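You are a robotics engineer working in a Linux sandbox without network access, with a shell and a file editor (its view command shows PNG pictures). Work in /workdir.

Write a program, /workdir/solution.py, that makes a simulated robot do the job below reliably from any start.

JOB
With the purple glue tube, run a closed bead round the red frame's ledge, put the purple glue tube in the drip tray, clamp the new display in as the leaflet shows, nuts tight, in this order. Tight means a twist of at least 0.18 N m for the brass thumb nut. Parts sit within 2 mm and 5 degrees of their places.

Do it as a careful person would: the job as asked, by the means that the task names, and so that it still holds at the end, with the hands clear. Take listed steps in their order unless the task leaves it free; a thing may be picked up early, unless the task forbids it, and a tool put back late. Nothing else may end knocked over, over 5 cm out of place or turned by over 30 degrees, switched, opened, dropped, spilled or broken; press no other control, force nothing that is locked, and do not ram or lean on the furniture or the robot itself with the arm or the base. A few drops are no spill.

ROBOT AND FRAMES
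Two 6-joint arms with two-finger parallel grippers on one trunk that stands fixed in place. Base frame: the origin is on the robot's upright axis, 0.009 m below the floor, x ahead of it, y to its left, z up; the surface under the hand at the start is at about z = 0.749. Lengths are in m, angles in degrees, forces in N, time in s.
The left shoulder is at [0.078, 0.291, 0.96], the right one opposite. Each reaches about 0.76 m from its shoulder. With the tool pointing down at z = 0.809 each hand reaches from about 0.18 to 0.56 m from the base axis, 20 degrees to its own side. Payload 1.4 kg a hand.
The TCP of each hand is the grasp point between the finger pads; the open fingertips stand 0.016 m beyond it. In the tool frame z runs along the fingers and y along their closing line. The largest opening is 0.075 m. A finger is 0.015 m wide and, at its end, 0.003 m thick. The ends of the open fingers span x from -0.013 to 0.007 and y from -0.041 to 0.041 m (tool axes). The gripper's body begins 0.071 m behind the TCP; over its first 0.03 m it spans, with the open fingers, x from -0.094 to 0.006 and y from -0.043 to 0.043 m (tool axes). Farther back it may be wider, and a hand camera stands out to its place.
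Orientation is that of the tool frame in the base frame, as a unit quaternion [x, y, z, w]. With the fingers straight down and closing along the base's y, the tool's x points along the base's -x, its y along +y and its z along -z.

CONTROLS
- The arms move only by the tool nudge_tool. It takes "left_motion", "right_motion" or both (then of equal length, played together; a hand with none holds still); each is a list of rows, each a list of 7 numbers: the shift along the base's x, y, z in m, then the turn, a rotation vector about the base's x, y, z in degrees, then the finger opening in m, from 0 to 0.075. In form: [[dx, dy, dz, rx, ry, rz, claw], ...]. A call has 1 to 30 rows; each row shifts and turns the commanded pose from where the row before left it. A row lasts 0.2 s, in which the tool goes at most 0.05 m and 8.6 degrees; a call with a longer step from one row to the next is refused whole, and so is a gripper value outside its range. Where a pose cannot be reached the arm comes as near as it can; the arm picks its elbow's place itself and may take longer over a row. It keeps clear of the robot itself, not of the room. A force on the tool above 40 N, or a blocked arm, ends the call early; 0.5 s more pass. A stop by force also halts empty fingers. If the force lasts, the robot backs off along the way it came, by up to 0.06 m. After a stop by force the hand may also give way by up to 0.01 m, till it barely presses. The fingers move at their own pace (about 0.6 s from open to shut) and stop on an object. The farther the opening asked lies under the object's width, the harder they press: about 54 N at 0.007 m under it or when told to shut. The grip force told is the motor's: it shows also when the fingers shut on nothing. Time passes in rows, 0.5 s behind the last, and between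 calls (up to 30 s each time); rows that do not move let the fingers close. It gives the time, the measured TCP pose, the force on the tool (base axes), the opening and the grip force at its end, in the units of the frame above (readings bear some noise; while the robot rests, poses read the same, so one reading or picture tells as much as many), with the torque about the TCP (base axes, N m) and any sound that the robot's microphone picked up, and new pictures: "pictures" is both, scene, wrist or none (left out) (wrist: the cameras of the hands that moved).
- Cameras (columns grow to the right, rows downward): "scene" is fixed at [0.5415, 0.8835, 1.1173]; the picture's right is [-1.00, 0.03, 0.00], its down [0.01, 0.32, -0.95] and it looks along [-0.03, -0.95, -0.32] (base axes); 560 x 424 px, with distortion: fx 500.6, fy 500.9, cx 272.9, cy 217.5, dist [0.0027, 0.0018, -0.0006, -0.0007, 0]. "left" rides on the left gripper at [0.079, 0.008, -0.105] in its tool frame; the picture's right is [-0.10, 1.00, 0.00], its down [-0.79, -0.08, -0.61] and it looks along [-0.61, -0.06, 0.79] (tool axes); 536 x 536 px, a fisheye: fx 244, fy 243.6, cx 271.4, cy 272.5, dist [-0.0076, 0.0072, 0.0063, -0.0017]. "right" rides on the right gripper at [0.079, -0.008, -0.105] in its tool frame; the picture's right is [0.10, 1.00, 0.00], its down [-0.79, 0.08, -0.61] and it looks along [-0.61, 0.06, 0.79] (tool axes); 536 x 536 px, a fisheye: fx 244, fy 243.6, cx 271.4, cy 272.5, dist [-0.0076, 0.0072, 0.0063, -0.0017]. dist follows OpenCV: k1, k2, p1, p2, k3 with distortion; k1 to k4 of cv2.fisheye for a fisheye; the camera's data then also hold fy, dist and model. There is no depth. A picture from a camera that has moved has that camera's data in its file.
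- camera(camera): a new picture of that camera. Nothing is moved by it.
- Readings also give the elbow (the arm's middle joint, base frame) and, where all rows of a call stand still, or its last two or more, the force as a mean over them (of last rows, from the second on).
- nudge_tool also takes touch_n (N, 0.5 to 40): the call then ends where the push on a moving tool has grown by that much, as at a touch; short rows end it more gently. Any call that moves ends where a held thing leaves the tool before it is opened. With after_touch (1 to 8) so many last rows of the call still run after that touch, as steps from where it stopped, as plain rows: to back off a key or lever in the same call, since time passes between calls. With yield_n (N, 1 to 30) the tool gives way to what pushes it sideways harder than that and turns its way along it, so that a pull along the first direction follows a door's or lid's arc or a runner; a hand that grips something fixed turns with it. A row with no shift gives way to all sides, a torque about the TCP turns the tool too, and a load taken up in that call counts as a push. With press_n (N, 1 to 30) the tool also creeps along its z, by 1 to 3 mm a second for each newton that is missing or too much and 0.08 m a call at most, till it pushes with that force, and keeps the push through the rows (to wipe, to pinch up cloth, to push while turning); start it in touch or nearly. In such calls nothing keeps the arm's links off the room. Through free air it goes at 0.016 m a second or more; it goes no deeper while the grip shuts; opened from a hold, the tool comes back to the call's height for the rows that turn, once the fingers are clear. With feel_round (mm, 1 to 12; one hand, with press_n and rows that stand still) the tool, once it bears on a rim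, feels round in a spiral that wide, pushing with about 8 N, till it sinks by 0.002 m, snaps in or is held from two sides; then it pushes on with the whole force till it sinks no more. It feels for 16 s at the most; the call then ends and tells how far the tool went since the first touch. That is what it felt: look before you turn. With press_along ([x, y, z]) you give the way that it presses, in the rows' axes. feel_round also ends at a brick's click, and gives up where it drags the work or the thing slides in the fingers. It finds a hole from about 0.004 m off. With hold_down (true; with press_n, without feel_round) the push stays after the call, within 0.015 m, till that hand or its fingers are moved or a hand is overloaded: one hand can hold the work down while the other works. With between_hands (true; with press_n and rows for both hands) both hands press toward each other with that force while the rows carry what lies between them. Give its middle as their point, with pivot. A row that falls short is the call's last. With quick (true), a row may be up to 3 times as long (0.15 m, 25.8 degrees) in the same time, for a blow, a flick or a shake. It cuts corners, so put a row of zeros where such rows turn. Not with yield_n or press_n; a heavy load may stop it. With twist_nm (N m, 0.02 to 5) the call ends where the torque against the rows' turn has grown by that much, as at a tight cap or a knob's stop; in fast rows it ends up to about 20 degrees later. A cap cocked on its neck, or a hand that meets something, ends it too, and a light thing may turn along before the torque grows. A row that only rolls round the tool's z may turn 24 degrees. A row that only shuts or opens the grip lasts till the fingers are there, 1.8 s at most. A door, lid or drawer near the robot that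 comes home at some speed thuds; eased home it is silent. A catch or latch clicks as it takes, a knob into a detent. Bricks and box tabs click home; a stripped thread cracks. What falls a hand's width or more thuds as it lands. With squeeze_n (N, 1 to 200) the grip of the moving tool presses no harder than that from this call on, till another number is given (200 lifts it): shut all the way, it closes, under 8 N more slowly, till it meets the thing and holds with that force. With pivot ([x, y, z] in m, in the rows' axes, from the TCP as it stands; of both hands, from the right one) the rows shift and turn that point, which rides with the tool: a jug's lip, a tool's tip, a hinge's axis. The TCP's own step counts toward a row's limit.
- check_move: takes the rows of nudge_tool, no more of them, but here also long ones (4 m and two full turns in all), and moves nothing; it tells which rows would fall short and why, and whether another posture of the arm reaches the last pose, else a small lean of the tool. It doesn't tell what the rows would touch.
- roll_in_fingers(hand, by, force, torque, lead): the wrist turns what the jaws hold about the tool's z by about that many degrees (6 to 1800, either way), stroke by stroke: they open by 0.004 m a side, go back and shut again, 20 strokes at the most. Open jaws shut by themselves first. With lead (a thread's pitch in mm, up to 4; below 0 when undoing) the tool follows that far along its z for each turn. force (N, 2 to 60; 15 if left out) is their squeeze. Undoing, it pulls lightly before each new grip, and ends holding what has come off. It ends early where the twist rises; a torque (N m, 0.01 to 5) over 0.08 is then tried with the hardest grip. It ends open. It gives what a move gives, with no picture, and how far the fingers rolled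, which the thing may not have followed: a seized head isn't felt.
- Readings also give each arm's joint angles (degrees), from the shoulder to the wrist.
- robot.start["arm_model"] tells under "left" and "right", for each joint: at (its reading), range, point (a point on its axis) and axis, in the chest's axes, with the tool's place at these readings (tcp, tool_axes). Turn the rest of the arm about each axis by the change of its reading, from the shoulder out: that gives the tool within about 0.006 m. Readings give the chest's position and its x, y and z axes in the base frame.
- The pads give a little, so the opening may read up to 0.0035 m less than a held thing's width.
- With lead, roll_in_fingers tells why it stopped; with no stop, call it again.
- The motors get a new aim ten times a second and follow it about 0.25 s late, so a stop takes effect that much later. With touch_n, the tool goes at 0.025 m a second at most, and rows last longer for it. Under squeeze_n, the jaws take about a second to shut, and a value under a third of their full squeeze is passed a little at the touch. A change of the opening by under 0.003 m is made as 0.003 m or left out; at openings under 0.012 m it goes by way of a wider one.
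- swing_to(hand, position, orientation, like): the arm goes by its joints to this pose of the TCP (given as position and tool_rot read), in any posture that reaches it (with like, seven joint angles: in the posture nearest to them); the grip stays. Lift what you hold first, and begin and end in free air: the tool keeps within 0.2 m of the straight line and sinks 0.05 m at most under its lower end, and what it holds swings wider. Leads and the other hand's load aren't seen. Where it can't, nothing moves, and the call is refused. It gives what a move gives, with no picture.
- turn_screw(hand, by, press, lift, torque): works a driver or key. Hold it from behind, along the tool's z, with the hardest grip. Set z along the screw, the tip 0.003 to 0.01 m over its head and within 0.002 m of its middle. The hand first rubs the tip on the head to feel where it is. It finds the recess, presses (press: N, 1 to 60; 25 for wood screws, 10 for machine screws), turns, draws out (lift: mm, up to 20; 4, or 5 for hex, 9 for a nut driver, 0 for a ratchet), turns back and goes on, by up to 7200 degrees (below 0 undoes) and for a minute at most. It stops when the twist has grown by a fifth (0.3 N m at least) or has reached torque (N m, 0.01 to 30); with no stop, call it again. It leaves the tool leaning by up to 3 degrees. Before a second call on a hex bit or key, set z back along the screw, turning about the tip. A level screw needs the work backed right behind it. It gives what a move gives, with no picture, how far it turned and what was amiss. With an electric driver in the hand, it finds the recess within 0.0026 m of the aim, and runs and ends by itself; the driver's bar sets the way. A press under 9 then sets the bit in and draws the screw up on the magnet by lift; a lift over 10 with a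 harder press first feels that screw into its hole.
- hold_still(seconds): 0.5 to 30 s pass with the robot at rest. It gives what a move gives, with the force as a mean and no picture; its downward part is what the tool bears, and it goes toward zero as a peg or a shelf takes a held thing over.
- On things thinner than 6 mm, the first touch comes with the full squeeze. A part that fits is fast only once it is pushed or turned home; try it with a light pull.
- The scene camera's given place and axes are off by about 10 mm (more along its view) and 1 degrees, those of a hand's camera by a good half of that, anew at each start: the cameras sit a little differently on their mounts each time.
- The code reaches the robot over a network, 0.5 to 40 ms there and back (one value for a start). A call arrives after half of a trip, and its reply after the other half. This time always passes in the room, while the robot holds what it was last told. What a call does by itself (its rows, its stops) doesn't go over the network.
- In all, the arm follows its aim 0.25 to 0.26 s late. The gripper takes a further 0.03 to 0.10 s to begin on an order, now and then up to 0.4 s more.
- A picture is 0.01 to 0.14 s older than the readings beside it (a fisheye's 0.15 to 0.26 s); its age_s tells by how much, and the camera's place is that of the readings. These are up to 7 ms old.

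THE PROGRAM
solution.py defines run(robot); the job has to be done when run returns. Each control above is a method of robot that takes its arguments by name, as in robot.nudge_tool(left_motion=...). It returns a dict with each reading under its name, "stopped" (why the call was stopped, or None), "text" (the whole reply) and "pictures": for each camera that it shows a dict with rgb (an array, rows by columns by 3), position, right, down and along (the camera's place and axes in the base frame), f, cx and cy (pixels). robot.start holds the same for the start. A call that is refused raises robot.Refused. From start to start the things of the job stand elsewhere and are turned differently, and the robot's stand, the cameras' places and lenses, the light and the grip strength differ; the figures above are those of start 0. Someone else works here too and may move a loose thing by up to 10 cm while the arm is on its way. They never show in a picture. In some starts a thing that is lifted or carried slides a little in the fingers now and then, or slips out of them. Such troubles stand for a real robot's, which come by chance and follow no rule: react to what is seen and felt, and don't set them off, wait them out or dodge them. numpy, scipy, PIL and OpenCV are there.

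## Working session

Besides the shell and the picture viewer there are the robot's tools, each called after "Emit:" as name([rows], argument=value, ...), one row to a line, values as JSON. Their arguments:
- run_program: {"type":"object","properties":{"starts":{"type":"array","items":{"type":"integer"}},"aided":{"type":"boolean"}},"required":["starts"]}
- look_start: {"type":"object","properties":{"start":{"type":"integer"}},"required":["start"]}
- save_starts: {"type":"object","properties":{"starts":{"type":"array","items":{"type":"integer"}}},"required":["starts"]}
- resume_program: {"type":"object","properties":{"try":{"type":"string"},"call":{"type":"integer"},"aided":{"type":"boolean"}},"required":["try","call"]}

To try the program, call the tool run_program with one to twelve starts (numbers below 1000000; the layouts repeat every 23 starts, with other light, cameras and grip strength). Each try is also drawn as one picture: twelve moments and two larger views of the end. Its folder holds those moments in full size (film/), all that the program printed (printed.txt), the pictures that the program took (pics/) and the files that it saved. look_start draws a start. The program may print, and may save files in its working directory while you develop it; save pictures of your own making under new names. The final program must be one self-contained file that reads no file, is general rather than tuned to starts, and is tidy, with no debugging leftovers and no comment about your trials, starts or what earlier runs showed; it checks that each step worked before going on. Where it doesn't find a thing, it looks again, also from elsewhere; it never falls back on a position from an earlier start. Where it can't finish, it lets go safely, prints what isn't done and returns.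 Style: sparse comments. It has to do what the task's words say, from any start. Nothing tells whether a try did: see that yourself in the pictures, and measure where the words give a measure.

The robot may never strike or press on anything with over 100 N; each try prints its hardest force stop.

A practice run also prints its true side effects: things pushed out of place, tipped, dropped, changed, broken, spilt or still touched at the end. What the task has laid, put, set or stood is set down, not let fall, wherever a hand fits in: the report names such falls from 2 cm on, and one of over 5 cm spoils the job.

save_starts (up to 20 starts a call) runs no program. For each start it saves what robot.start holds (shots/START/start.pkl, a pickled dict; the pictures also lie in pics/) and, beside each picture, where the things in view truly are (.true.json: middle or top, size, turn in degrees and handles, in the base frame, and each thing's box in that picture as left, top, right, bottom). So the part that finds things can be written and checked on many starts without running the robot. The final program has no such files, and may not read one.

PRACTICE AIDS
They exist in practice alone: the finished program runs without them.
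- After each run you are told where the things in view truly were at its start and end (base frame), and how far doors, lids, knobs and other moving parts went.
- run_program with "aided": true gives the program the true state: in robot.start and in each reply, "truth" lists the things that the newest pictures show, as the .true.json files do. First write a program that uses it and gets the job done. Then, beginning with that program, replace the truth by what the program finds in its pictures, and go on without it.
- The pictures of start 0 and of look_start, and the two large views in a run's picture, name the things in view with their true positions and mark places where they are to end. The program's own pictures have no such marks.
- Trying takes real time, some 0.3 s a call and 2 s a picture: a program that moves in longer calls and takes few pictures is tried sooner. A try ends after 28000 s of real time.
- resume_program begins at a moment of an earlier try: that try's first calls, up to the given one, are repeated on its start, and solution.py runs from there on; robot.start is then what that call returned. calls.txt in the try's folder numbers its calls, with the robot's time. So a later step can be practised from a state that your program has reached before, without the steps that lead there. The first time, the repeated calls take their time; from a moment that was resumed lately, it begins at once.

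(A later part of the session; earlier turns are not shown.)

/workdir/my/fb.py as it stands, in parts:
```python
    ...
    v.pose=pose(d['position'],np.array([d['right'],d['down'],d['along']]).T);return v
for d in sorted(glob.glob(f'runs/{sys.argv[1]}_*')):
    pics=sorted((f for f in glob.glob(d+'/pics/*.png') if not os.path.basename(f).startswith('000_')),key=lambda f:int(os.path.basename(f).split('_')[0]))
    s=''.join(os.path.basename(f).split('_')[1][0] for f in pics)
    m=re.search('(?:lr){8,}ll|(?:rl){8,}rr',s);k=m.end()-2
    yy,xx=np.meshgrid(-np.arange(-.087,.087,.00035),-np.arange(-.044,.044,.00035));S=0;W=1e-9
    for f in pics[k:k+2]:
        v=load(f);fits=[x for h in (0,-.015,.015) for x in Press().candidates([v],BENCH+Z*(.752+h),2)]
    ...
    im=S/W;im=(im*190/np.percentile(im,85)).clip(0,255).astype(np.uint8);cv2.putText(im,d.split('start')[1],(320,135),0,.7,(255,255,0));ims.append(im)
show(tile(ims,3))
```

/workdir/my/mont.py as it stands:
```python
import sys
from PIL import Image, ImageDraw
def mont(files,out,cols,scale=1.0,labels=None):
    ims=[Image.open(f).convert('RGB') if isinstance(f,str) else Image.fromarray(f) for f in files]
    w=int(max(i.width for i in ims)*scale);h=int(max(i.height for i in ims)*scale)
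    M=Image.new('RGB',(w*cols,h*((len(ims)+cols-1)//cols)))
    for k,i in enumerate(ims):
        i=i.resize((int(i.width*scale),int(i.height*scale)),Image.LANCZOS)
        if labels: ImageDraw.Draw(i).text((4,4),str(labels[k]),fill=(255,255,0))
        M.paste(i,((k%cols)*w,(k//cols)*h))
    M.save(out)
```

Emit:
run_program(starts=[231,232,233,234,235,236,237,238,239,240,241,249])

```text
start 231: the program ran to its end; ended at 3154 s after 2333 calls; force stops 0; side effects: none; picture: runs/083_start231/film.png
truly, at the start (base frame, m): purple glue tube middle [0.59, -0.012, 0.838], turned 0.0 degrees; red frame middle [0.446, -0.007, 0.764], turned 175.0 degrees; drip top [0.631, 0.168, 0.753], turned -95.0 degrees; new display middle [0.383, 0.225, 0.762], turned -172.0 degrees; rubber press pad middle [0.487, 0.24, 0.766], turned -82.0 degrees; clear press plate middle [0.521, -0.238, 0.779], turned -47.0 degrees; brass thumb nut middle [0.304, -0.279, 0.762], turned -144.0 degrees; brass thumb nut middle [0.334, -0.046, 0.756], turned 102.0 degrees; brass thumb nut middle [0.486, -0.397, 0.756], turned 94.0 degrees; brass thumb nut middle [0.265, -0.22, 0.756], turned -9.0 degrees; clamp rest middle [0.441, -0.243, 0.755], turned -95.0 degrees; display rest middle [0.432, 0.232, 0.755], turned -82.0 degrees; teal mister middle [0.437, -0.473, 0.803], turned -95.0 degrees; glue stand middle [0.59, -0.012, 0.78], turned -90.0 degrees; blue swab tube middle [0.538, -0.466, 0.79], turned -95.0 degrees; drip tray middle [0.631, 0.168, 0.758], turned -95.0 degrees
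truly, at the end (base frame, m): purple glue tube middle [0.634, 0.173, 0.764], turned -15.0 degrees; red frame middle [0.445, -0.007, 0.764], turned 175.0 degrees; drip top [0.631, 0.168, 0.753], turned -95.0 degrees; new display middle [0.445, -0.007, 0.767], turned 176.0 degrees; rubber press pad middle [0.445, -0.007, 0.772], turned -95.0 degrees; clear press plate middle [0.447, -0.007, 0.793], turned -95.0 degrees; brass thumb nut middle [0.501, 0.055, 0.791], turned -57.0 degrees; brass thumb nut middle [0.401, 0.063, 0.791], turned -169.0 degrees; brass thumb nut middle [0.49, -0.077, 0.791], turned -97.0 degrees; brass thumb nut middle [0.39, -0.069, 0.791], turned -141.0 degrees; cleaning caddy middle [0.311, -0.543, 0.766], turned -95.0 degrees; teal mister middle [0.437, -0.473, 0.803], turned -95.0 degrees; yellow lens brush middle [0.421, -0.552, 0.801], turned -95.0 degrees; orange squeegee middle [0.425, -0.628, 0.78], turned -75.0 degrees; blue swab tube middle [0.538, -0.466, 0.79], turned -95.0 degrees; clamp rest middle [0.441, -0.243, 0.755], turned -95.0 degrees
The job is done.

start 232: the program ran to its end; ended at 3318 s after 2450 calls; force stops 0; side effects: none; picture: runs/083_start232/film.png
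truly, at the start (base frame, m): purple glue tube middle [0.613, -0.109, 0.823], turned -17.0 degrees; red frame middle [0.431, -0.045, 0.75], turned 179.0 degrees; drip top [0.584, 0.172, 0.738], turned -80.0 degrees; new display middle [0.331, 0.164, 0.748], turned 179.0 degrees; rubber press pad middle [0.436, 0.163, 0.751], turned -91.0 degrees; clear press plate middle [0.597, -0.296, 0.76], turned 112.0 degrees; brass thumb nut middle [0.286, -0.341, 0.741], turned 10.0 degrees; brass thumb nut middle [0.35, -0.168, 0.741], turned 157.0 degrees; brass thumb nut middle [0.388, -0.292, 0.747], turned 66.0 degrees; brass thumb nut middle [0.524, -0.076, 0.741], turned 3.0 degrees; display rest middle [0.381, 0.164, 0.741], turned -91.0 degrees; clamp rest middle [0.457, -0.331, 0.741], turned -81.0 degrees; glue stand middle [0.613, -0.109, 0.765], turned -107.0 degrees; teal mister middle [0.454, -0.51, 0.789], turned -91.0 degrees; drip tray middle [0.584, 0.172, 0.743], turned -80.0 degrees; blue swab tube middle [0.554, -0.497, 0.775], turned -91.0 degrees
truly, at the end (base frame, m): purple glue tube middle [0.581, 0.179, 0.749], turned 13.0 degrees; red frame middle [0.43, -0.045, 0.75], turned 179.0 degrees; drip top [0.584, 0.172, 0.738], turned -80.0 degrees; new display middle [0.43, -0.044, 0.752], turned 179.0 degrees; rubber press pad middle [0.431, -0.045, 0.757], turned -91.0 degrees; clear press plate middle [0.431, -0.045, 0.779], turned 89.0 degrees; brass thumb nut middle [0.38, -0.11, 0.776], turned 155.0 degrees; brass thumb nut middle [0.382, 0.022, 0.776], turned 141.0 degrees; brass thumb nut middle [0.48, -0.112, 0.776], turned 37.0 degrees; brass thumb nut middle [0.481, 0.02, 0.776], turned 37.0 degrees; teal mister middle [0.454,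 -0.51, 0.789], turned -91.0 degrees; cleaning caddy middle [0.333, -0.589, 0.751], turned -91.0 degrees; yellow lens brush middle [0.443, -0.59, 0.787], turned -91.0 degrees; blue port board middle [0.495, 0.483, 0.75], turned -91.0 degrees; clamp rest middle [0.457, -0.331, 0.741], turned -81.0 degrees; spares rest middle [0.495, 0.528, 0.741], turned -91.0 degrees
The job is done.

start 233: the program ran to its end; ended at 4609 s after 3438 calls; force stops 0; side effects: none; picture: runs/083_start233/film.png
truly, at the start (base frame, m): purple glue tube middle [0.665, 0.082, 0.831], turned -24.0 degrees; red frame middle [0.531, 0.088, 0.757], turned -177.0 degrees; drip top [0.713, 0.29, 0.746], turned -96.0 degrees; new display middle [0.428, 0.31, 0.755], turned -168.0 degrees; rubber press pad middle [0.531, 0.332, 0.759], turned -78.0 degrees; clear press plate middle [0.692, -0.13, 0.768], turned -16.0 degrees; brass thumb nut middle [0.407, 0.129, 0.749], turned -9.0 degrees; brass thumb nut middle [0.407, -0.213, 0.749], turned -142.0 degrees; brass thumb nut middle [0.426, -0.004, 0.749], turned 71.0 degrees; brass thumb nut middle [0.418, -0.307, 0.749], turned -141.0 degrees; cleaning caddy middle [0.465, -0.46, 0.759], turned -87.0 degrees; display rest middle [0.477, 0.321, 0.748], turned -78.0 degrees; yellow lens brush middle [0.575, -0.456, 0.794], turned -87.0 degrees; teal mister middle [0.582, -0.375, 0.796], turned -87.0 degrees; orange squeegee middle [0.588, -0.53, 0.773], turned -67.0 degrees; glue stand middle [0.665, 0.082, 0.773], turned -114.0 degrees
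truly, at the end (base frame, m): purple glue tube middle [0.708, 0.288, 0.757], turned -2.0 degrees; red frame middle [0.531, 0.088, 0.757], turned -178.0 degrees; drip top [0.713, 0.29, 0.746], turned -96.0 degrees; new display middle [0.53, 0.089, 0.76], turned -178.0 degrees; rubber press pad middle [0.531, 0.088, 0.765], turned -88.0 degrees; clear press plate middle [0.531, 0.088, 0.786], turned 93.0 degrees; brass thumb nut middle [0.479, 0.152, 0.784], turned -98.0 degrees; brass thumb nut middle [0.584, 0.024, 0.784], turned -176.0 degrees; brass thumb nut middle [0.578, 0.156, 0.784], turned 139.0 degrees; brass thumb nut middle [0.484, 0.02, 0.784], turned -100.0 degrees; cleaning caddy middle [0.465, -0.46, 0.759], turned -87.0 degrees; display rest middle [0.477, 0.321, 0.748], turned -78.0 degrees; yellow lens brush middle [0.575, -0.456, 0.794], turned -87.0 degrees; teal mister middle [0.582, -0.375, 0.796], turned -87.0 degrees; orange squeegee middle [0.588, -0.53, 0.773], turned -67.0 degrees
Setback: the press plate slipped out of the fingers.
Setback: a move of the left arm was cut short (out of reach).
Setback: the thumb nut is not where it was.
Setback: the thumb nut slipped out of the fingers.
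Setback: the left arm does not reach there.
Setback: the thumb nut does not come to rest over its place.
Setback: the right arm does not reach there.
The job is done.

start 234: the program ran to its end; ended at 2902 s after 2116 calls; force stops 0; side effects: none; picture: runs/083_start234/film.png
truly, at the start (base frame, m): purple glue tube middle [0.542, 0.017, 0.832], turned -1.0 degrees; red frame middle [0.394, 0.083, 0.758], turned 176.0 degrees; drip top [0.555, 0.297, 0.747], turned -101.0 degrees; new display middle [0.314, 0.338, 0.756], turned 163.0 degrees; rubber press pad middle [0.414, 0.308, 0.76], turned -107.0 degrees; clear press plate middle [0.535, -0.144, 0.769], turned -100.0 degrees; brass thumb nut middle [0.3, 0.103, 0.75], turned 19.0 degrees; brass thumb nut middle [0.25, 0.117, 0.75], turned -174.0 degrees; brass thumb nut middle [0.293, -0.069, 0.756], turned 95.0 degrees; brass thumb nut middle [0.461, -0.297, 0.75], turned 115.0 degrees; yellow lens brush middle [0.379, -0.462, 0.795], turned -94.0 degrees; teal mister middle [0.394, -0.383, 0.797], turned -94.0 degrees; cleaning caddy middle [0.269, -0.455, 0.76], turned -94.0 degrees; orange squeegee middle [0.384, -0.538, 0.774], turned -74.0 degrees; red dust blower middle [0.489, -0.459, 0.802], turned -94.0 degrees; blue swab tube middle [0.495, -0.374, 0.784], turned -94.0 degrees
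truly, at the end (base frame, m): purple glue tube middle [0.549, 0.301, 0.758], turned -22.0 degrees; red frame middle [0.395, 0.083, 0.758], turned 176.0 degrees; drip top [0.555, 0.297, 0.747], turned -101.0 degrees; new display middle [0.395, 0.084, 0.761], turned 176.0 degrees; rubber press pad middle [0.394, 0.083, 0.766], turned 87.0 degrees; clear press plate middle [0.394, 0.082, 0.787], turned -94.0 degrees; brass thumb nut middle [0.34, 0.02, 0.785], turned -14.0 degrees; brass thumb nut middle [0.348, 0.152, 0.785], turned 163.0 degrees; brass thumb nut middle [0.448, 0.146, 0.785], turned -111.0 degrees; brass thumb nut middle [0.44, 0.014, 0.785], turned -89.0 degrees; yellow lens brush middle [0.379, -0.462, 0.795], turned -94.0 degrees; cleaning caddy middle [0.269, -0.455, 0.76], turned -94.0 degrees; teal mister middle [0.394, -0.383, 0.797], turned -94.0 degrees; orange squeegee middle [0.384, -0.538, 0.774], turned -74.0 degrees; display rest middle [0.361, 0.324, 0.749], turned -107.0 degrees; red dust blower middle [0.489, -0.459, 0.802], turned -94.0 degrees
The job is done.

start 235: the program ran to its end; ended at 663 s after 252 calls; force stops 0; side effects: dp glue was dropped, not set down; picture: runs/083_start235/film.png
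truly, at the start (base frame, m): purple glue tube middle [0.708, 0.135, 0.821], turned -2.0 degrees; red frame middle [0.524, 0.125, 0.747], turned -178.0 degrees; drip top [0.682, 0.348, 0.736], turned -82.0 degrees; new display middle [0.414, 0.364, 0.745], turned -177.0 degrees; rubber press pad middle [0.519, 0.369, 0.749], turned -87.0 degrees; clear press plate middle [0.661, -0.105, 0.76], turned -121.0 degrees; brass thumb nut middle [0.43, 0.107, 0.739], turned 158.0 degrees; brass thumb nut middle [0.439, 0.043, 0.739], turned 52.0 degrees; brass thumb nut middle [0.365, -0.161, 0.739], turned 171.0 degrees; brass thumb nut middle [0.46, -0.269, 0.739], turned 162.0 degrees; display rest middle [0.464, 0.367, 0.738], turned -87.0 degrees; clamp rest middle [0.547, -0.109, 0.738], turned -88.0 degrees; drip tray middle [0.682, 0.348, 0.741], turned -82.0 degrees; glue stand middle [0.708, 0.135, 0.763], turned -92.0 degrees; teal mister middle [0.57, -0.338, 0.786], turned -88.0 degrees
truly, at the end (base frame, m): purple glue tube middle [0.622, 0.121, 0.748], turned -58.0 degrees; red frame middle [0.524, 0.125, 0.747], turned -178.0 degrees; drip top [0.682, 0.348, 0.736], turned -82.0 degrees; new display middle [0.414, 0.364, 0.745], turned -177.0 degrees; rubber press pad middle [0.519, 0.369, 0.749], turned -87.0 degrees; clear press plate middle [0.661, -0.105, 0.76], turned -121.0 degrees; brass thumb nut middle [0.43, 0.107, 0.739], turned 158.0 degrees; brass thumb nut middle [0.439, 0.043, 0.739], turned 52.0 degrees; brass thumb nut middle [0.365, -0.161, 0.739], turned 171.0 degrees; brass thumb nut middle [0.46, -0.269, 0.739], turned 162.0 degrees; cleaning caddy middle [0.453, -0.422, 0.749], turned -88.0 degrees; display rest middle [0.464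, 0.367, 0.738], turned -87.0 degrees; yellow lens brush middle [0.563, -0.419, 0.784], turned -88.0 degrees; teal mister middle [0.57, -0.338, 0.786], turned -88.0 degrees; orange squeegee middle [0.575, -0.493, 0.763], turned -68.0 degrees
Setback: the glue tube slipped out of the fingers.
Setback: no hand can get at the glue tube.
Setback: no hand can get at the glue tube.
Setback: no hand can get at the glue tube.
Setback: no hand can get at the glue tube.
Setback: no hand can get at the glue tube.
Setback: no hand can get at the glue tube.
Setback: no hand can get at the glue tube.
Setback: no hand can get at the glue tube.
Setback: no hand can get at the glue tube.
Setback: no hand can get at the glue tube.
Setback: no hand can get at the glue tube.
Not done: the bead of glue; the glue tube into the drip tray; the display into the frame; the rubber pad onto the display; the press plate over the studs; thumb nut 1 onto its stud; thumb nut 1 down to the plate; thumb nut 2 onto its stud; thumb nut 2 down to the plate; thumb nut 3 onto its stud; thumb nut 3 down to the plate; thumb nut 4 onto its stud; thumb nut 4 down to the plate; the thumb nuts tight; pad and plate in their places at the end.

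start 236: the program ran to its end; ended at 3239 s after 2397 calls; force stops 0; side effects: none; picture: runs/083_start236/film.png
truly, at the start (base frame, m): purple glue tube middle [0.545, 0.046, 0.834], turned 1.0 degrees; red frame middle [0.386, 0.044, 0.76], turned -179.0 degrees; drip top [0.548, 0.248, 0.749], turned -88.0 degrees; new display middle [0.305, 0.302, 0.758], turned -176.0 degrees; rubber press pad middle [0.409, 0.309, 0.762], turned -86.0 degrees; clear press plate middle [0.455, -0.274, 0.77], turned -3.0 degrees; brass thumb nut middle [0.555, -0.069, 0.752], turned -13.0 degrees; brass thumb nut middle [0.294, -0.002, 0.752], turned 131.0 degrees; brass thumb nut middle [0.437, -0.092, 0.758], turned 39.0 degrees; brass thumb nut middle [0.337, -0.341, 0.752], turned 2.0 degrees; teal mister middle [0.428, -0.42, 0.799], turned -89.0 degrees; yellow lens brush middle [0.421, -0.501, 0.797], turned -89.0 degrees; cleaning caddy middle [0.311, -0.503, 0.762], turned -89.0 degrees; display rest middle [0.355, 0.305, 0.751], turned -86.0 degrees; orange squeegee middle [0.432, -0.575, 0.776], turned -69.0 degrees; blue swab tube middle [0.528, -0.403, 0.786], turned -89.0 degrees
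truly, at the end (base frame, m): purple glue tube middle [0.553, 0.243, 0.76], turned 11.0 degrees; red frame middle [0.386, 0.044, 0.76], turned -178.0 degrees; drip top [0.548, 0.248, 0.749], turned -88.0 degrees; new display middle [0.386, 0.044, 0.763], turned -179.0 degrees; rubber press pad middle [0.386, 0.044, 0.768], turned -89.0 degrees; clear press plate middle [0.387, 0.045, 0.789], turned 91.0 degrees; brass thumb nut middle [0.435, 0.111, 0.787], turned 7.0 degrees; brass thumb nut middle [0.335, 0.108, 0.787], turned -116.0 degrees; brass thumb nut middle [0.438, -0.021, 0.787], turned -148.0 degrees; brass thumb nut middle [0.338, -0.024, 0.787], turned -63.0 degrees; yellow lens brush middle [0.421, -0.501, 0.797], turned -89.0 degrees; teal mister middle [0.428, -0.42, 0.799], turned -89.0 degrees; cleaning caddy middle [0.311, -0.503, 0.762], turned -89.0 degrees; orange squeegee middle [0.432, -0.575, 0.776], turned -69.0 degrees; display rest middle [0.355, 0.305, 0.751], turned -86.0 degrees; blue swab tube middle [0.528, -0.403, 0.786], turned -89.0 degrees
Setback: the press plate slipped out of the fingers.
The job is done.

start 237: the program ran to its end; ended at 3581 s after 2624 calls; force stops 0; side effects: none; picture: runs/083_start237/film.png
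truly, at the start (base frame, m): purple glue tube middle [0.639, -0.089, 0.828], turned -32.0 degrees; red frame middle [0.492, -0.054, 0.755], turned 174.0 degrees; drip top [0.688, 0.172, 0.743], turned -93.0 degrees; new display middle [0.447, 0.209, 0.752], turned 168.0 degrees; rubber press pad middle [0.55, 0.188, 0.756], turned -102.0 degrees; clear press plate middle [0.579, -0.314, 0.769], turned -23.0 degrees; brass thumb nut middle [0.378, -0.002, 0.746], turned -128.0 degrees; brass thumb nut middle [0.371, -0.095, 0.746], turned 12.0 degrees; brass thumb nut middle [0.37, -0.381, 0.752], turned 73.0 degrees; brass thumb nut middle [0.41, -0.413, 0.747], turned -161.0 degrees; display rest middle [0.496, 0.199, 0.745], turned -102.0 degrees; clamp rest middle [0.497, -0.325, 0.745], turned -99.0 degrees; glue stand middle [0.639, -0.089, 0.77], turned -122.0 degrees
truly, at the end (base frame, m): purple glue tube middle [0.692, 0.176, 0.754], turned -13.0 degrees; red frame middle [0.491, -0.053, 0.755], turned 174.0 degrees; drip top [0.688, 0.172, 0.743], turned -93.0 degrees; new display middle [0.491, -0.054, 0.757], turned 174.0 degrees; rubber press pad middle [0.492, -0.053, 0.762], turned -96.0 degrees; clear press plate middle [0.492, -0.054, 0.784], turned -96.0 degrees; brass thumb nut middle [0.448, 0.017, 0.781], turned -164.0 degrees; brass thumb nut middle [0.548, 0.007, 0.781], turned 10.0 degrees; brass thumb nut middle [0.436, -0.115, 0.781], turned 45.0 degrees; brass thumb nut middle [0.535, -0.124, 0.781], turned -93.0 degrees; cleaning caddy middle [0.35, -0.588, 0.756], turned -96.0 degrees; teal mister middle [0.477, -0.519, 0.793], turned -96.0 degrees; yellow lens brush middle [0.459, -0.598, 0.791], turned -96.0 degrees; clamp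 rest middle [0.498, -0.325, 0.745], turned -99.0 degrees; orange squeegee middle [0.462, -0.674, 0.77], turned -76.0 degrees; blue swab tube middle [0.578, -0.514, 0.78], turned -96.0 degrees
Setback: the thumb nut is not where it was.
The job is done.

start 238: the program ran to its end; ended at 3796 s after 2801 calls; force stops 0; side effects: none; picture: runs/083_start238/film.png
truly, at the start (base frame, m): purple glue tube middle [0.709, 0.163, 0.833], turned -28.0 degrees; red frame middle [0.528, 0.149, 0.759], turned -177.0 degrees; drip top [0.698, 0.374, 0.747], turned -83.0 degrees; new display middle [0.449, 0.401, 0.757], turned 175.0 degrees; rubber press pad middle [0.553, 0.391, 0.76], turned -95.0 degrees; clear press plate middle [0.685, -0.05, 0.769], turned -176.0 degrees; brass thumb nut middle [0.384, 0.22, 0.75], turned -153.0 degrees; brass thumb nut middle [0.54, -0.134, 0.756], turned -44.0 degrees; brass thumb nut middle [0.453, 0.055, 0.75], turned -116.0 degrees; brass thumb nut middle [0.524, -0.243, 0.75], turned 36.0 degrees; cleaning caddy middle [0.466, -0.4, 0.76], turned -87.0 degrees; yellow lens brush middle [0.576, -0.394, 0.796], turned -87.0 degrees; teal mister middle [0.582, -0.313, 0.798], turned -87.0 degrees; orange squeegee middle [0.59, -0.468, 0.774], turned -67.0 degrees; display rest middle [0.499, 0.396, 0.75], turned -95.0 degrees; red dust blower middle [0.685, -0.378, 0.802], turned -87.0 degrees
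truly, at the end (base frame, m): purple glue tube middle [0.674, 0.367, 0.759], turned 13.0 degrees; red frame middle [0.527, 0.149, 0.759], turned -177.0 degrees; drip top [0.671, 0.365, 0.747], turned -87.0 degrees; new display middle [0.527, 0.15, 0.761], turned -177.0 degrees; rubber press pad middle [0.528, 0.15, 0.767], turned 93.0 degrees; clear press plate middle [0.527, 0.148, 0.788], turned 93.0 degrees; brass thumb nut middle [0.574, 0.218, 0.786], turned -4.0 degrees; brass thumb nut middle [0.481, 0.081, 0.786], turned -139.0 degrees; brass thumb nut middle [0.474, 0.213, 0.786], turned -151.0 degrees; brass thumb nut middle [0.581, 0.086, 0.786], turned -130.0 degrees; cleaning caddy middle [0.466, -0.4, 0.76], turned -87.0 degrees; yellow lens brush middle [0.576, -0.394, 0.796], turned -87.0 degrees; orange squeegee middle [0.59, -0.468, 0.774], turned -67.0 degrees; teal mister middle [0.582, -0.313, 0.798], turned -87.0 degrees; display rest middle [0.499, 0.396, 0.75], turned -95.0 degrees; red dust blower middle [0.685, -0.378, 0.802], turned -87.0 degrees
Setback: the display does not come to rest over its place.
Setback: the fingers missed the thumb nut.
The job is done.

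start 239: the program ran to its end; ended at 3217 s after 2367 calls; force stops 0; side effects: none; picture: runs/083_start239/film.png
truly, at the start (base frame, m): purple glue tube middle [0.552, -0.051, 0.83], turned -33.0 degrees; red frame middle [0.432, -0.032, 0.757], turned 180.0 degrees; drip top [0.603, 0.196, 0.745], turned -96.0 degrees; new display middle [0.364, 0.206, 0.754], turned -178.0 degrees; rubber press pad middle [0.469, 0.209, 0.758], turned -88.0 degrees; clear press plate middle [0.519, -0.345, 0.768], turned -122.0 degrees; brass thumb nut middle [0.282, -0.022, 0.748], turned 50.0 degrees; brass thumb nut middle [0.288, -0.157, 0.748], turned 56.0 degrees; brass thumb nut middle [0.343, -0.096, 0.748], turned -27.0 degrees; brass thumb nut middle [0.544, -0.138, 0.748], turned 45.0 degrees; display rest middle [0.414, 0.207, 0.748], turned -88.0 degrees; cleaning caddy middle [0.341, -0.576, 0.758], turned -90.0 degrees; teal mister middle [0.461, -0.497, 0.796], turned -90.0 degrees; yellow lens brush middle [0.451, -0.577, 0.794], turned -90.0 degrees; orange squeegee middle [0.461, -0.652, 0.772], turned -70.0 degrees; clamp rest middle [0.447, -0.267, 0.748], turned -90.0 degrees
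truly, at the end (base frame, m): purple glue tube middle [0.599, 0.202, 0.756], turned -15.0 degrees; red frame middle [0.432, -0.031, 0.757], turned -180.0 degrees; drip top [0.603, 0.196, 0.745], turned -96.0 degrees; new display middle [0.432, -0.031, 0.759], turned 180.0 degrees; rubber press pad middle [0.432, -0.032, 0.764], turned -90.0 degrees; clear press plate middle [0.433, -0.032, 0.786], turned -90.0 degrees; brass thumb nut middle [0.482, 0.034, 0.783], turned 107.0 degrees; brass thumb nut middle [0.382, -0.098, 0.783], turned -36.0 degrees; brass thumb nut middle [0.382, 0.034, 0.783], turned -118.0 degrees; brass thumb nut middle [0.482, -0.098, 0.783], turned -37.0 degrees; cleaning caddy middle [0.341, -0.576, 0.758], turned -90.0 degrees; teal mister middle [0.461, -0.497, 0.796], turned -90.0 degrees; yellow lens brush middle [0.451, -0.577, 0.794], turned -90.0 degrees; orange squeegee middle [0.461, -0.652, 0.772], turned -70.0 degrees; clamp rest middle [0.447, -0.267, 0.748], turned -90.0 degrees; display rest middle [0.414, 0.207, 0.748], turned -88.0 degrees
Setback: the thumb nut is not where it was.
The job is done.

start 240: the program ran to its end; ended at 4232 s after 3219 calls; force stops 1, the hardest at 40 N; side effects: none; picture: runs/083_start240/film.png
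truly, at the start (base frame, m): purple glue tube middle [0.628, 0.057, 0.829], turned -14.0 degrees; red frame middle [0.473, 0.112, 0.756], turned -176.0 degrees; drip top [0.63, 0.31, 0.744], turned -88.0 degrees; new display middle [0.392, 0.338, 0.753], turned -165.0 degrees; rubber press pad middle [0.493, 0.365, 0.757], turned -75.0 degrees; clear press plate middle [0.611, -0.19, 0.766], turned -84.0 degrees; brass thumb nut middle [0.486, -0.027, 0.753], turned -135.0 degrees; brass thumb nut middle [0.477, -0.134, 0.753], turned -28.0 degrees; brass thumb nut middle [0.391, -0.067, 0.753], turned 97.0 degrees; brass thumb nut middle [0.386, 0.02, 0.747], turned 166.0 degrees; display rest middle [0.44, 0.351, 0.747], turned -75.0 degrees; cleaning caddy middle [0.425, -0.438, 0.757], turned -86.0 degrees; yellow lens brush middle [0.535, -0.429, 0.793], turned -86.0 degrees; teal mister middle [0.539, -0.349, 0.795], turned -86.0 degrees; orange squeegee middle [0.551, -0.503, 0.771], turned -66.0 degrees; drip tray middle [0.63, 0.31, 0.749], turned -88.0 degrees
truly, at the end (base frame, m): purple glue tube middle [0.629, 0.314, 0.755], turned -11.0 degrees; red frame middle [0.473, 0.112, 0.756], turned -175.0 degrees; drip top [0.63, 0.31, 0.744], turned -88.0 degrees; new display middle [0.473, 0.113, 0.758], turned -175.0 degrees; rubber press pad middle [0.473, 0.112, 0.763], turned -86.0 degrees; clear press plate middle [0.474, 0.112, 0.785], turned -86.0 degrees; brass thumb nut middle [0.528, 0.05, 0.782], turned -122.0 degrees; brass thumb nut middle [0.429, 0.043, 0.782], turned -2.0 degrees; brass thumb nut middle [0.518, 0.182, 0.782], turned -82.0 degrees; brass thumb nut middle [0.418, 0.174, 0.782], turned -128.0 degrees; cleaning caddy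 middle [0.425, -0.438, 0.757], turned -86.0 degrees; yellow lens brush middle [0.535, -0.429, 0.793], turned -86.0 degrees; display rest middle [0.44, 0.351, 0.747], turned -75.0 degrees; teal mister middle [0.539, -0.349, 0.795], turned -86.0 degrees; orange squeegee middle [0.551, -0.503, 0.771], turned -66.0 degrees; red dust blower middle [0.644, -0.411, 0.799], turned -86.0 degrees
Setback: the press cannot be made out.
Setback: the press plate does not come to rest over its place.
Setback: the rubber pad has shifted under the plate.
Setback: the rubber pad is not where it was.
The job is done.

start 241: the program ran to its end; ended at 3356 s after 2438 calls; force stops 0; side effects: none; picture: runs/083_start241/film.png
truly, at the start (base frame, m): purple glue tube middle [0.564, 0.115, 0.834], turned 2.0 degrees; red frame middle [0.435, 0.145, 0.761], turned -177.0 degrees; drip top [0.638, 0.289, 0.749], turned -87.0 degrees; new display middle [0.374, 0.383, 0.759], turned -173.0 degrees; rubber press pad middle [0.478, 0.395, 0.762], turned -83.0 degrees; clear press plate middle [0.53, -0.164, 0.773], turned 103.0 degrees; brass thumb nut middle [0.277, -0.043, 0.752], turned 131.0 degrees; brass thumb nut middle [0.521, 0.005, 0.753], turned -101.0 degrees; brass thumb nut middle [0.646, -0.029, 0.752], turned -66.0 degrees; brass thumb nut middle [0.312, 0.075, 0.752], turned 142.0 degrees; cleaning caddy middle [0.37, -0.404, 0.762], turned -87.0 degrees; yellow lens brush middle [0.48, -0.399, 0.798], turned -87.0 degrees; teal mister middle [0.486, -0.318, 0.8], turned -87.0 degrees; orange squeegee middle [0.493, -0.473, 0.776], turned -67.0 degrees; red dust blower middle [0.589, -0.384, 0.804], turned -87.0 degrees; blue swab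 tube middle [0.585, -0.299, 0.786], turned -87.0 degrees
truly, at the end (base frame, m): purple glue tube middle [0.631, 0.294, 0.76], turned -8.0 degrees; red frame middle [0.435, 0.145, 0.761], turned -177.0 degrees; drip top [0.638, 0.289, 0.749], turned -87.0 degrees; new display middle [0.436, 0.146, 0.763], turned -178.0 degrees; rubber press pad middle [0.435, 0.145, 0.768], turned 93.0 degrees; clear press plate middle [0.436, 0.145, 0.79], turned 93.0 degrees; brass thumb nut middle [0.388, 0.077, 0.788], turned -100.0 degrees; brass thumb nut middle [0.488, 0.081, 0.787], turned -137.0 degrees; brass thumb nut middle [0.482, 0.213, 0.787], turned -40.0 degrees; brass thumb nut middle [0.382, 0.208, 0.788], turned -141.0 degrees; cleaning caddy middle [0.37, -0.404, 0.762], turned -87.0 degrees; display rest middle [0.424, 0.389, 0.752], turned -83.0 degrees; yellow lens brush middle [0.48, -0.399, 0.798], turned -87.0 degrees; orange squeegee middle [0.493, -0.473, 0.776], turned -67.0 degrees; teal mister middle [0.486, -0.318, 0.8], turned -87.0 degrees; blue port board middle [0.468, 0.676, 0.761], turned -87.0 degrees
The job is done.

start 249: the program ran to its end; ended at 3836 s after 2672 calls; force stops 0; side effects: none; picture: runs/083_start249/film.png
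truly, at the start (base frame, m): purple glue tube middle [0.575, 0.121, 0.834], turned 40.0 degrees; red frame middle [0.433, 0.156, 0.761], turned -173.0 degrees; drip top [0.606, 0.334, 0.749], turned -79.0 degrees; new display middle [0.316, 0.361, 0.759], turned -165.0 degrees; rubber press pad middle [0.418, 0.389, 0.762], turned -75.0 degrees; clear press plate middle [0.586, -0.134, 0.773], turned 152.0 degrees; brass thumb nut middle [0.36, 0.076, 0.752], turned 43.0 degrees; brass thumb nut middle [0.353, -0.215, 0.752], turned -69.0 degrees; brass thumb nut middle [0.456, -0.21, 0.752], turned -115.0 degrees; brass thumb nut middle [0.674, 0.051, 0.752], turned -118.0 degrees; display rest middle [0.365, 0.374, 0.752], turned -75.0 degrees; clamp rest middle [0.475, -0.075, 0.752], turned -83.0 degrees; glue stand middle [0.575, 0.121, 0.776], turned -50.0 degrees; drip tray middle [0.606, 0.334, 0.754], turned -79.0 degrees; teal mister middle [0.517, -0.302, 0.8], turned -83.0 degrees
truly, at the end (base frame, m): purple glue tube middle [0.609, 0.334, 0.76], turned 20.0 degrees; red frame middle [0.433, 0.157, 0.761], turned -173.0 degrees; drip top [0.605, 0.334, 0.749], turned -79.0 degrees; new display middle [0.433, 0.157, 0.763], turned -173.0 degrees; rubber press pad middle [0.433, 0.158, 0.768], turned -83.0 degrees; clear press plate middle [0.433, 0.157, 0.79], turned -83.0 degrees; brass thumb nut middle [0.375, 0.216, 0.788], turned 138.0 degrees; brass thumb nut middle [0.49, 0.097, 0.787], turned 147.0 degrees; brass thumb nut middle [0.391, 0.085, 0.788], turned 40.0 degrees; brass thumb nut middle [0.475, 0.228, 0.787], turned 164.0 degrees; display rest middle [0.365, 0.374, 0.752], turned -75.0 degrees; cleaning caddy middle [0.407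, -0.395, 0.762], turned -83.0 degrees; yellow lens brush middle [0.516, -0.383, 0.798], turned -83.0 degrees; teal mister middle [0.517, -0.302, 0.8], turned -83.0 degrees; orange squeegee middle [0.535, -0.456, 0.776], turned -63.0 degrees; drip tray middle [0.605, 0.334, 0.754], turned -79.0 degrees
Setback: the thumb nut slipped out of the fingers.
Setback: the thumb nut slipped out of the fingers.
Setback: the thumb nut is not where it was.
Setback: the thumb nut slipped out of the fingers.
The job is done.
```

```bash
cd /workdir && cmp solution.py old/solution_083.py && echo intact && sed -i "s/;k=m.end()-2/\n    if not m: print('no bead',d);continue\n    k=m.end()-2/" my/fb.py && python my/fb.py 083 && python - <<'EOF'
import sys;sys.path.insert(0,'my')
from mont import mont
import glob,os
ps=sorted(glob.glob('runs/083_start235/pics/*.png'),key=lambda f:int(os.path.basename(f).split('_')[0]))[-3:]
mont(ps,'my/m1.png',3,0.9,[os.path.basename(p) for p in ps])
EOF
grep -n "#" solution.py | grep -v "# ---" | cut -c1-150; grep -n "open(\|np.load\|np.save\|imread\|imwrite\|truth\|print(" solution.py; head -24 solution.py
```

```text
intact
no bead runs/083_start235
434:    # A kick would fling the arm across the free play of its first joint.
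502:    # Joint offsets, shift and tilt of the foot, length of the upper arm.
1238:    # Shutting all the way with a finger on its edge would flip it over.
1853:            # Through the plate, the press shows best at a slant from the robot's side.
1951:    # The twist beyond the wrist's own drag, for a weak and for a strong grip.
2213:        # The studs widen lower down, and an arm that bears on something creeps outward.
2383:        print(f"Setback: {why}.")
2416:    print("Not done: " + "; ".join(undone) + "." if undone else "The job is done.")
"""Glues a new display into the red frame and clamps it in the press.

Things are found by fitting their edges in the hand cameras' pictures. The press is the landmark
that both arms are calibrated on, and while one hand works, the other one's camera watches it.
"""

import contextlib
import copy
import functools
import itertools
import math
import operator

import cv2
import numpy as np
from scipy import ndimage
from scipy.optimize import least_squares, linear_sum_assignment
from scipy.spatial import ConvexHull
from scipy.spatial.distance import cdist
from scipy.spatial.transform import Rotation

rad, deg, norm = np.radians, np.degrees, np.linalg.norm
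first, counted = operator.itemgetter(0), operator.attrgetter("count")
X, Y, Z = np.eye(3)
```

View /workdir/my/m0.png

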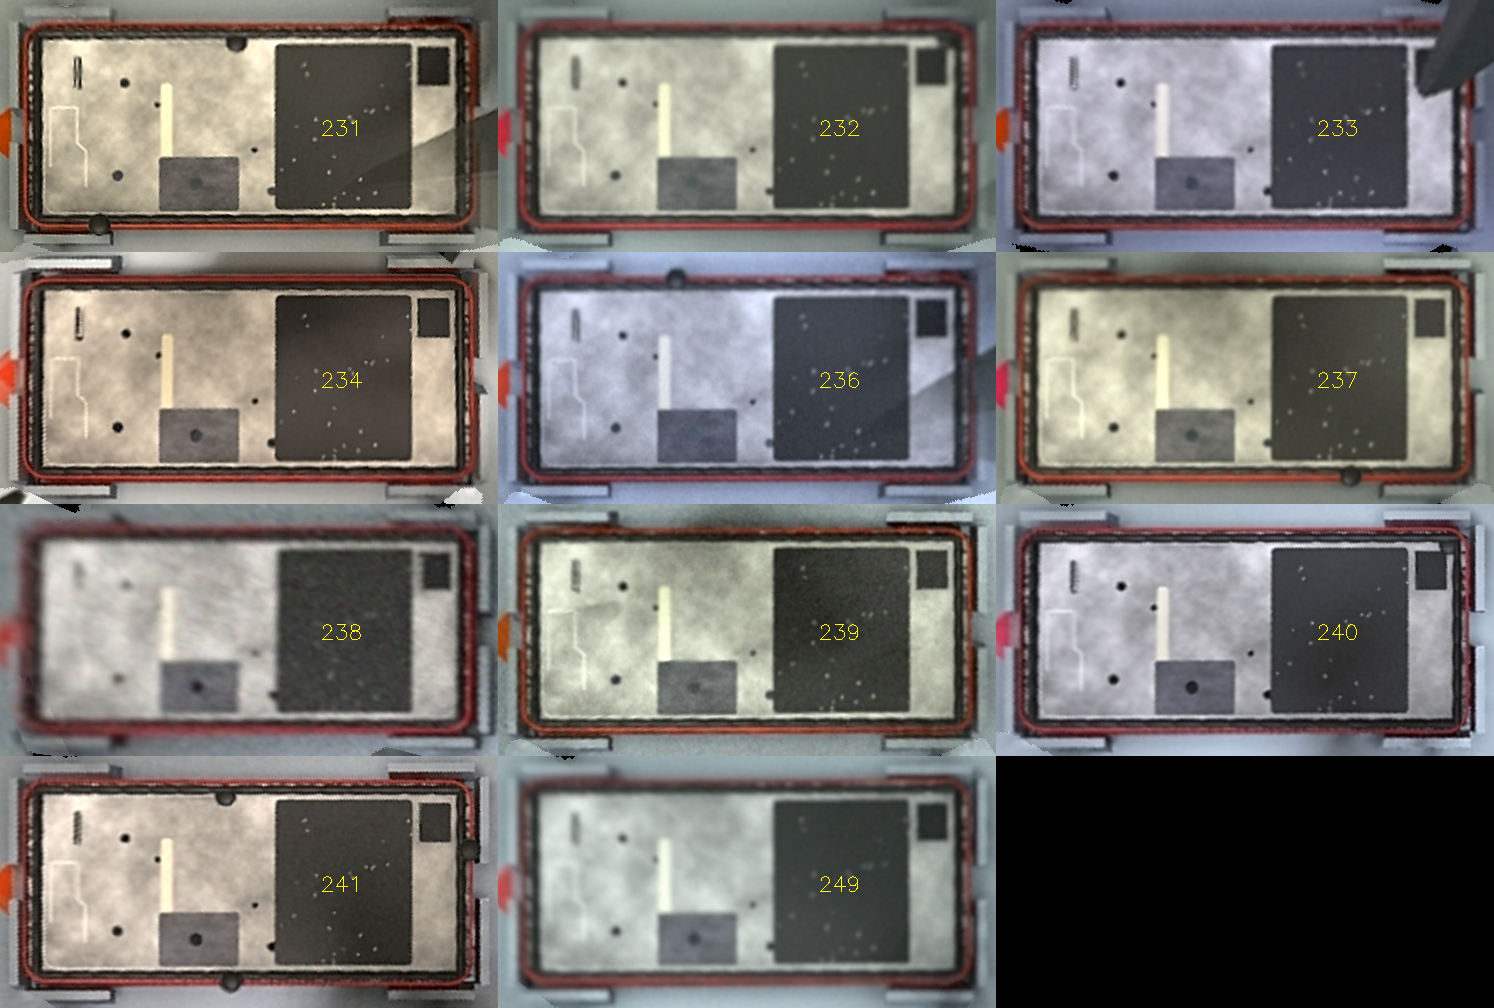

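View /workdir/my/m1.png

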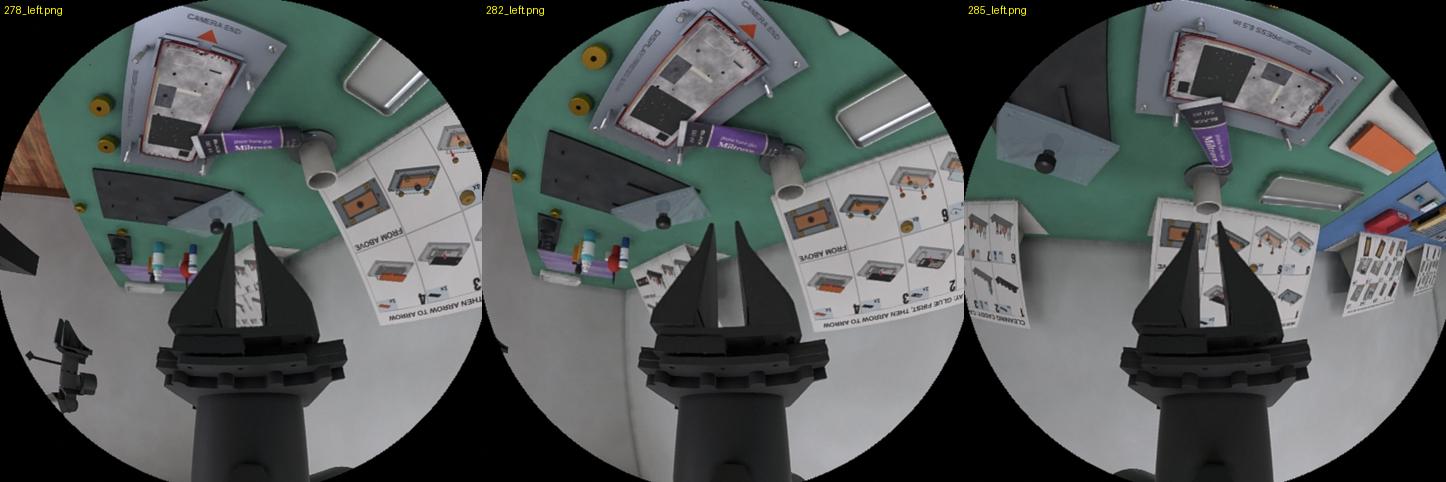

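```bash
cd /workdir && sed -e "s/runs\/{sys.argv\[1\]}_\*/runs\/083_start233/" -e "s/pics\[k:k+2\]/pics[k+int(sys.argv[1]):][:1]/" -e "s/show(tile(ims,3))/show(ims[0],'c'+sys.argv[1])/" my/fb.py > my/fb1.py && python my/fb1.py 0 && python my/fb1.py 1 && python -c "
import cv2,numpy as np
cv2.imwrite('my/m0.png',cv2.resize(np.hstack([cv2.imread('my/c0.png'),cv2.imread('my/c1.png')]),None,fx=1.4,fy=1.4))"; cmp solution.py old/solution_083.py && echo intact
```

```text
intact
```

View /workdir/my/m0.png

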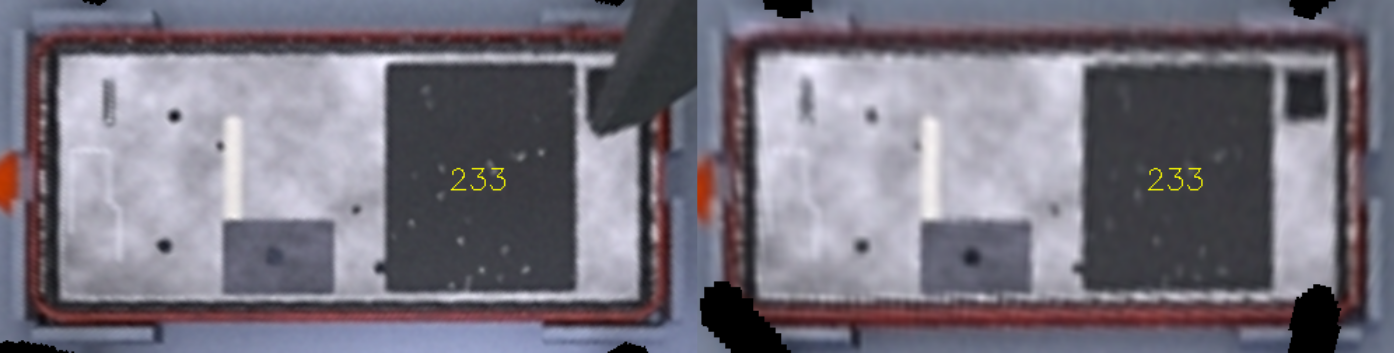

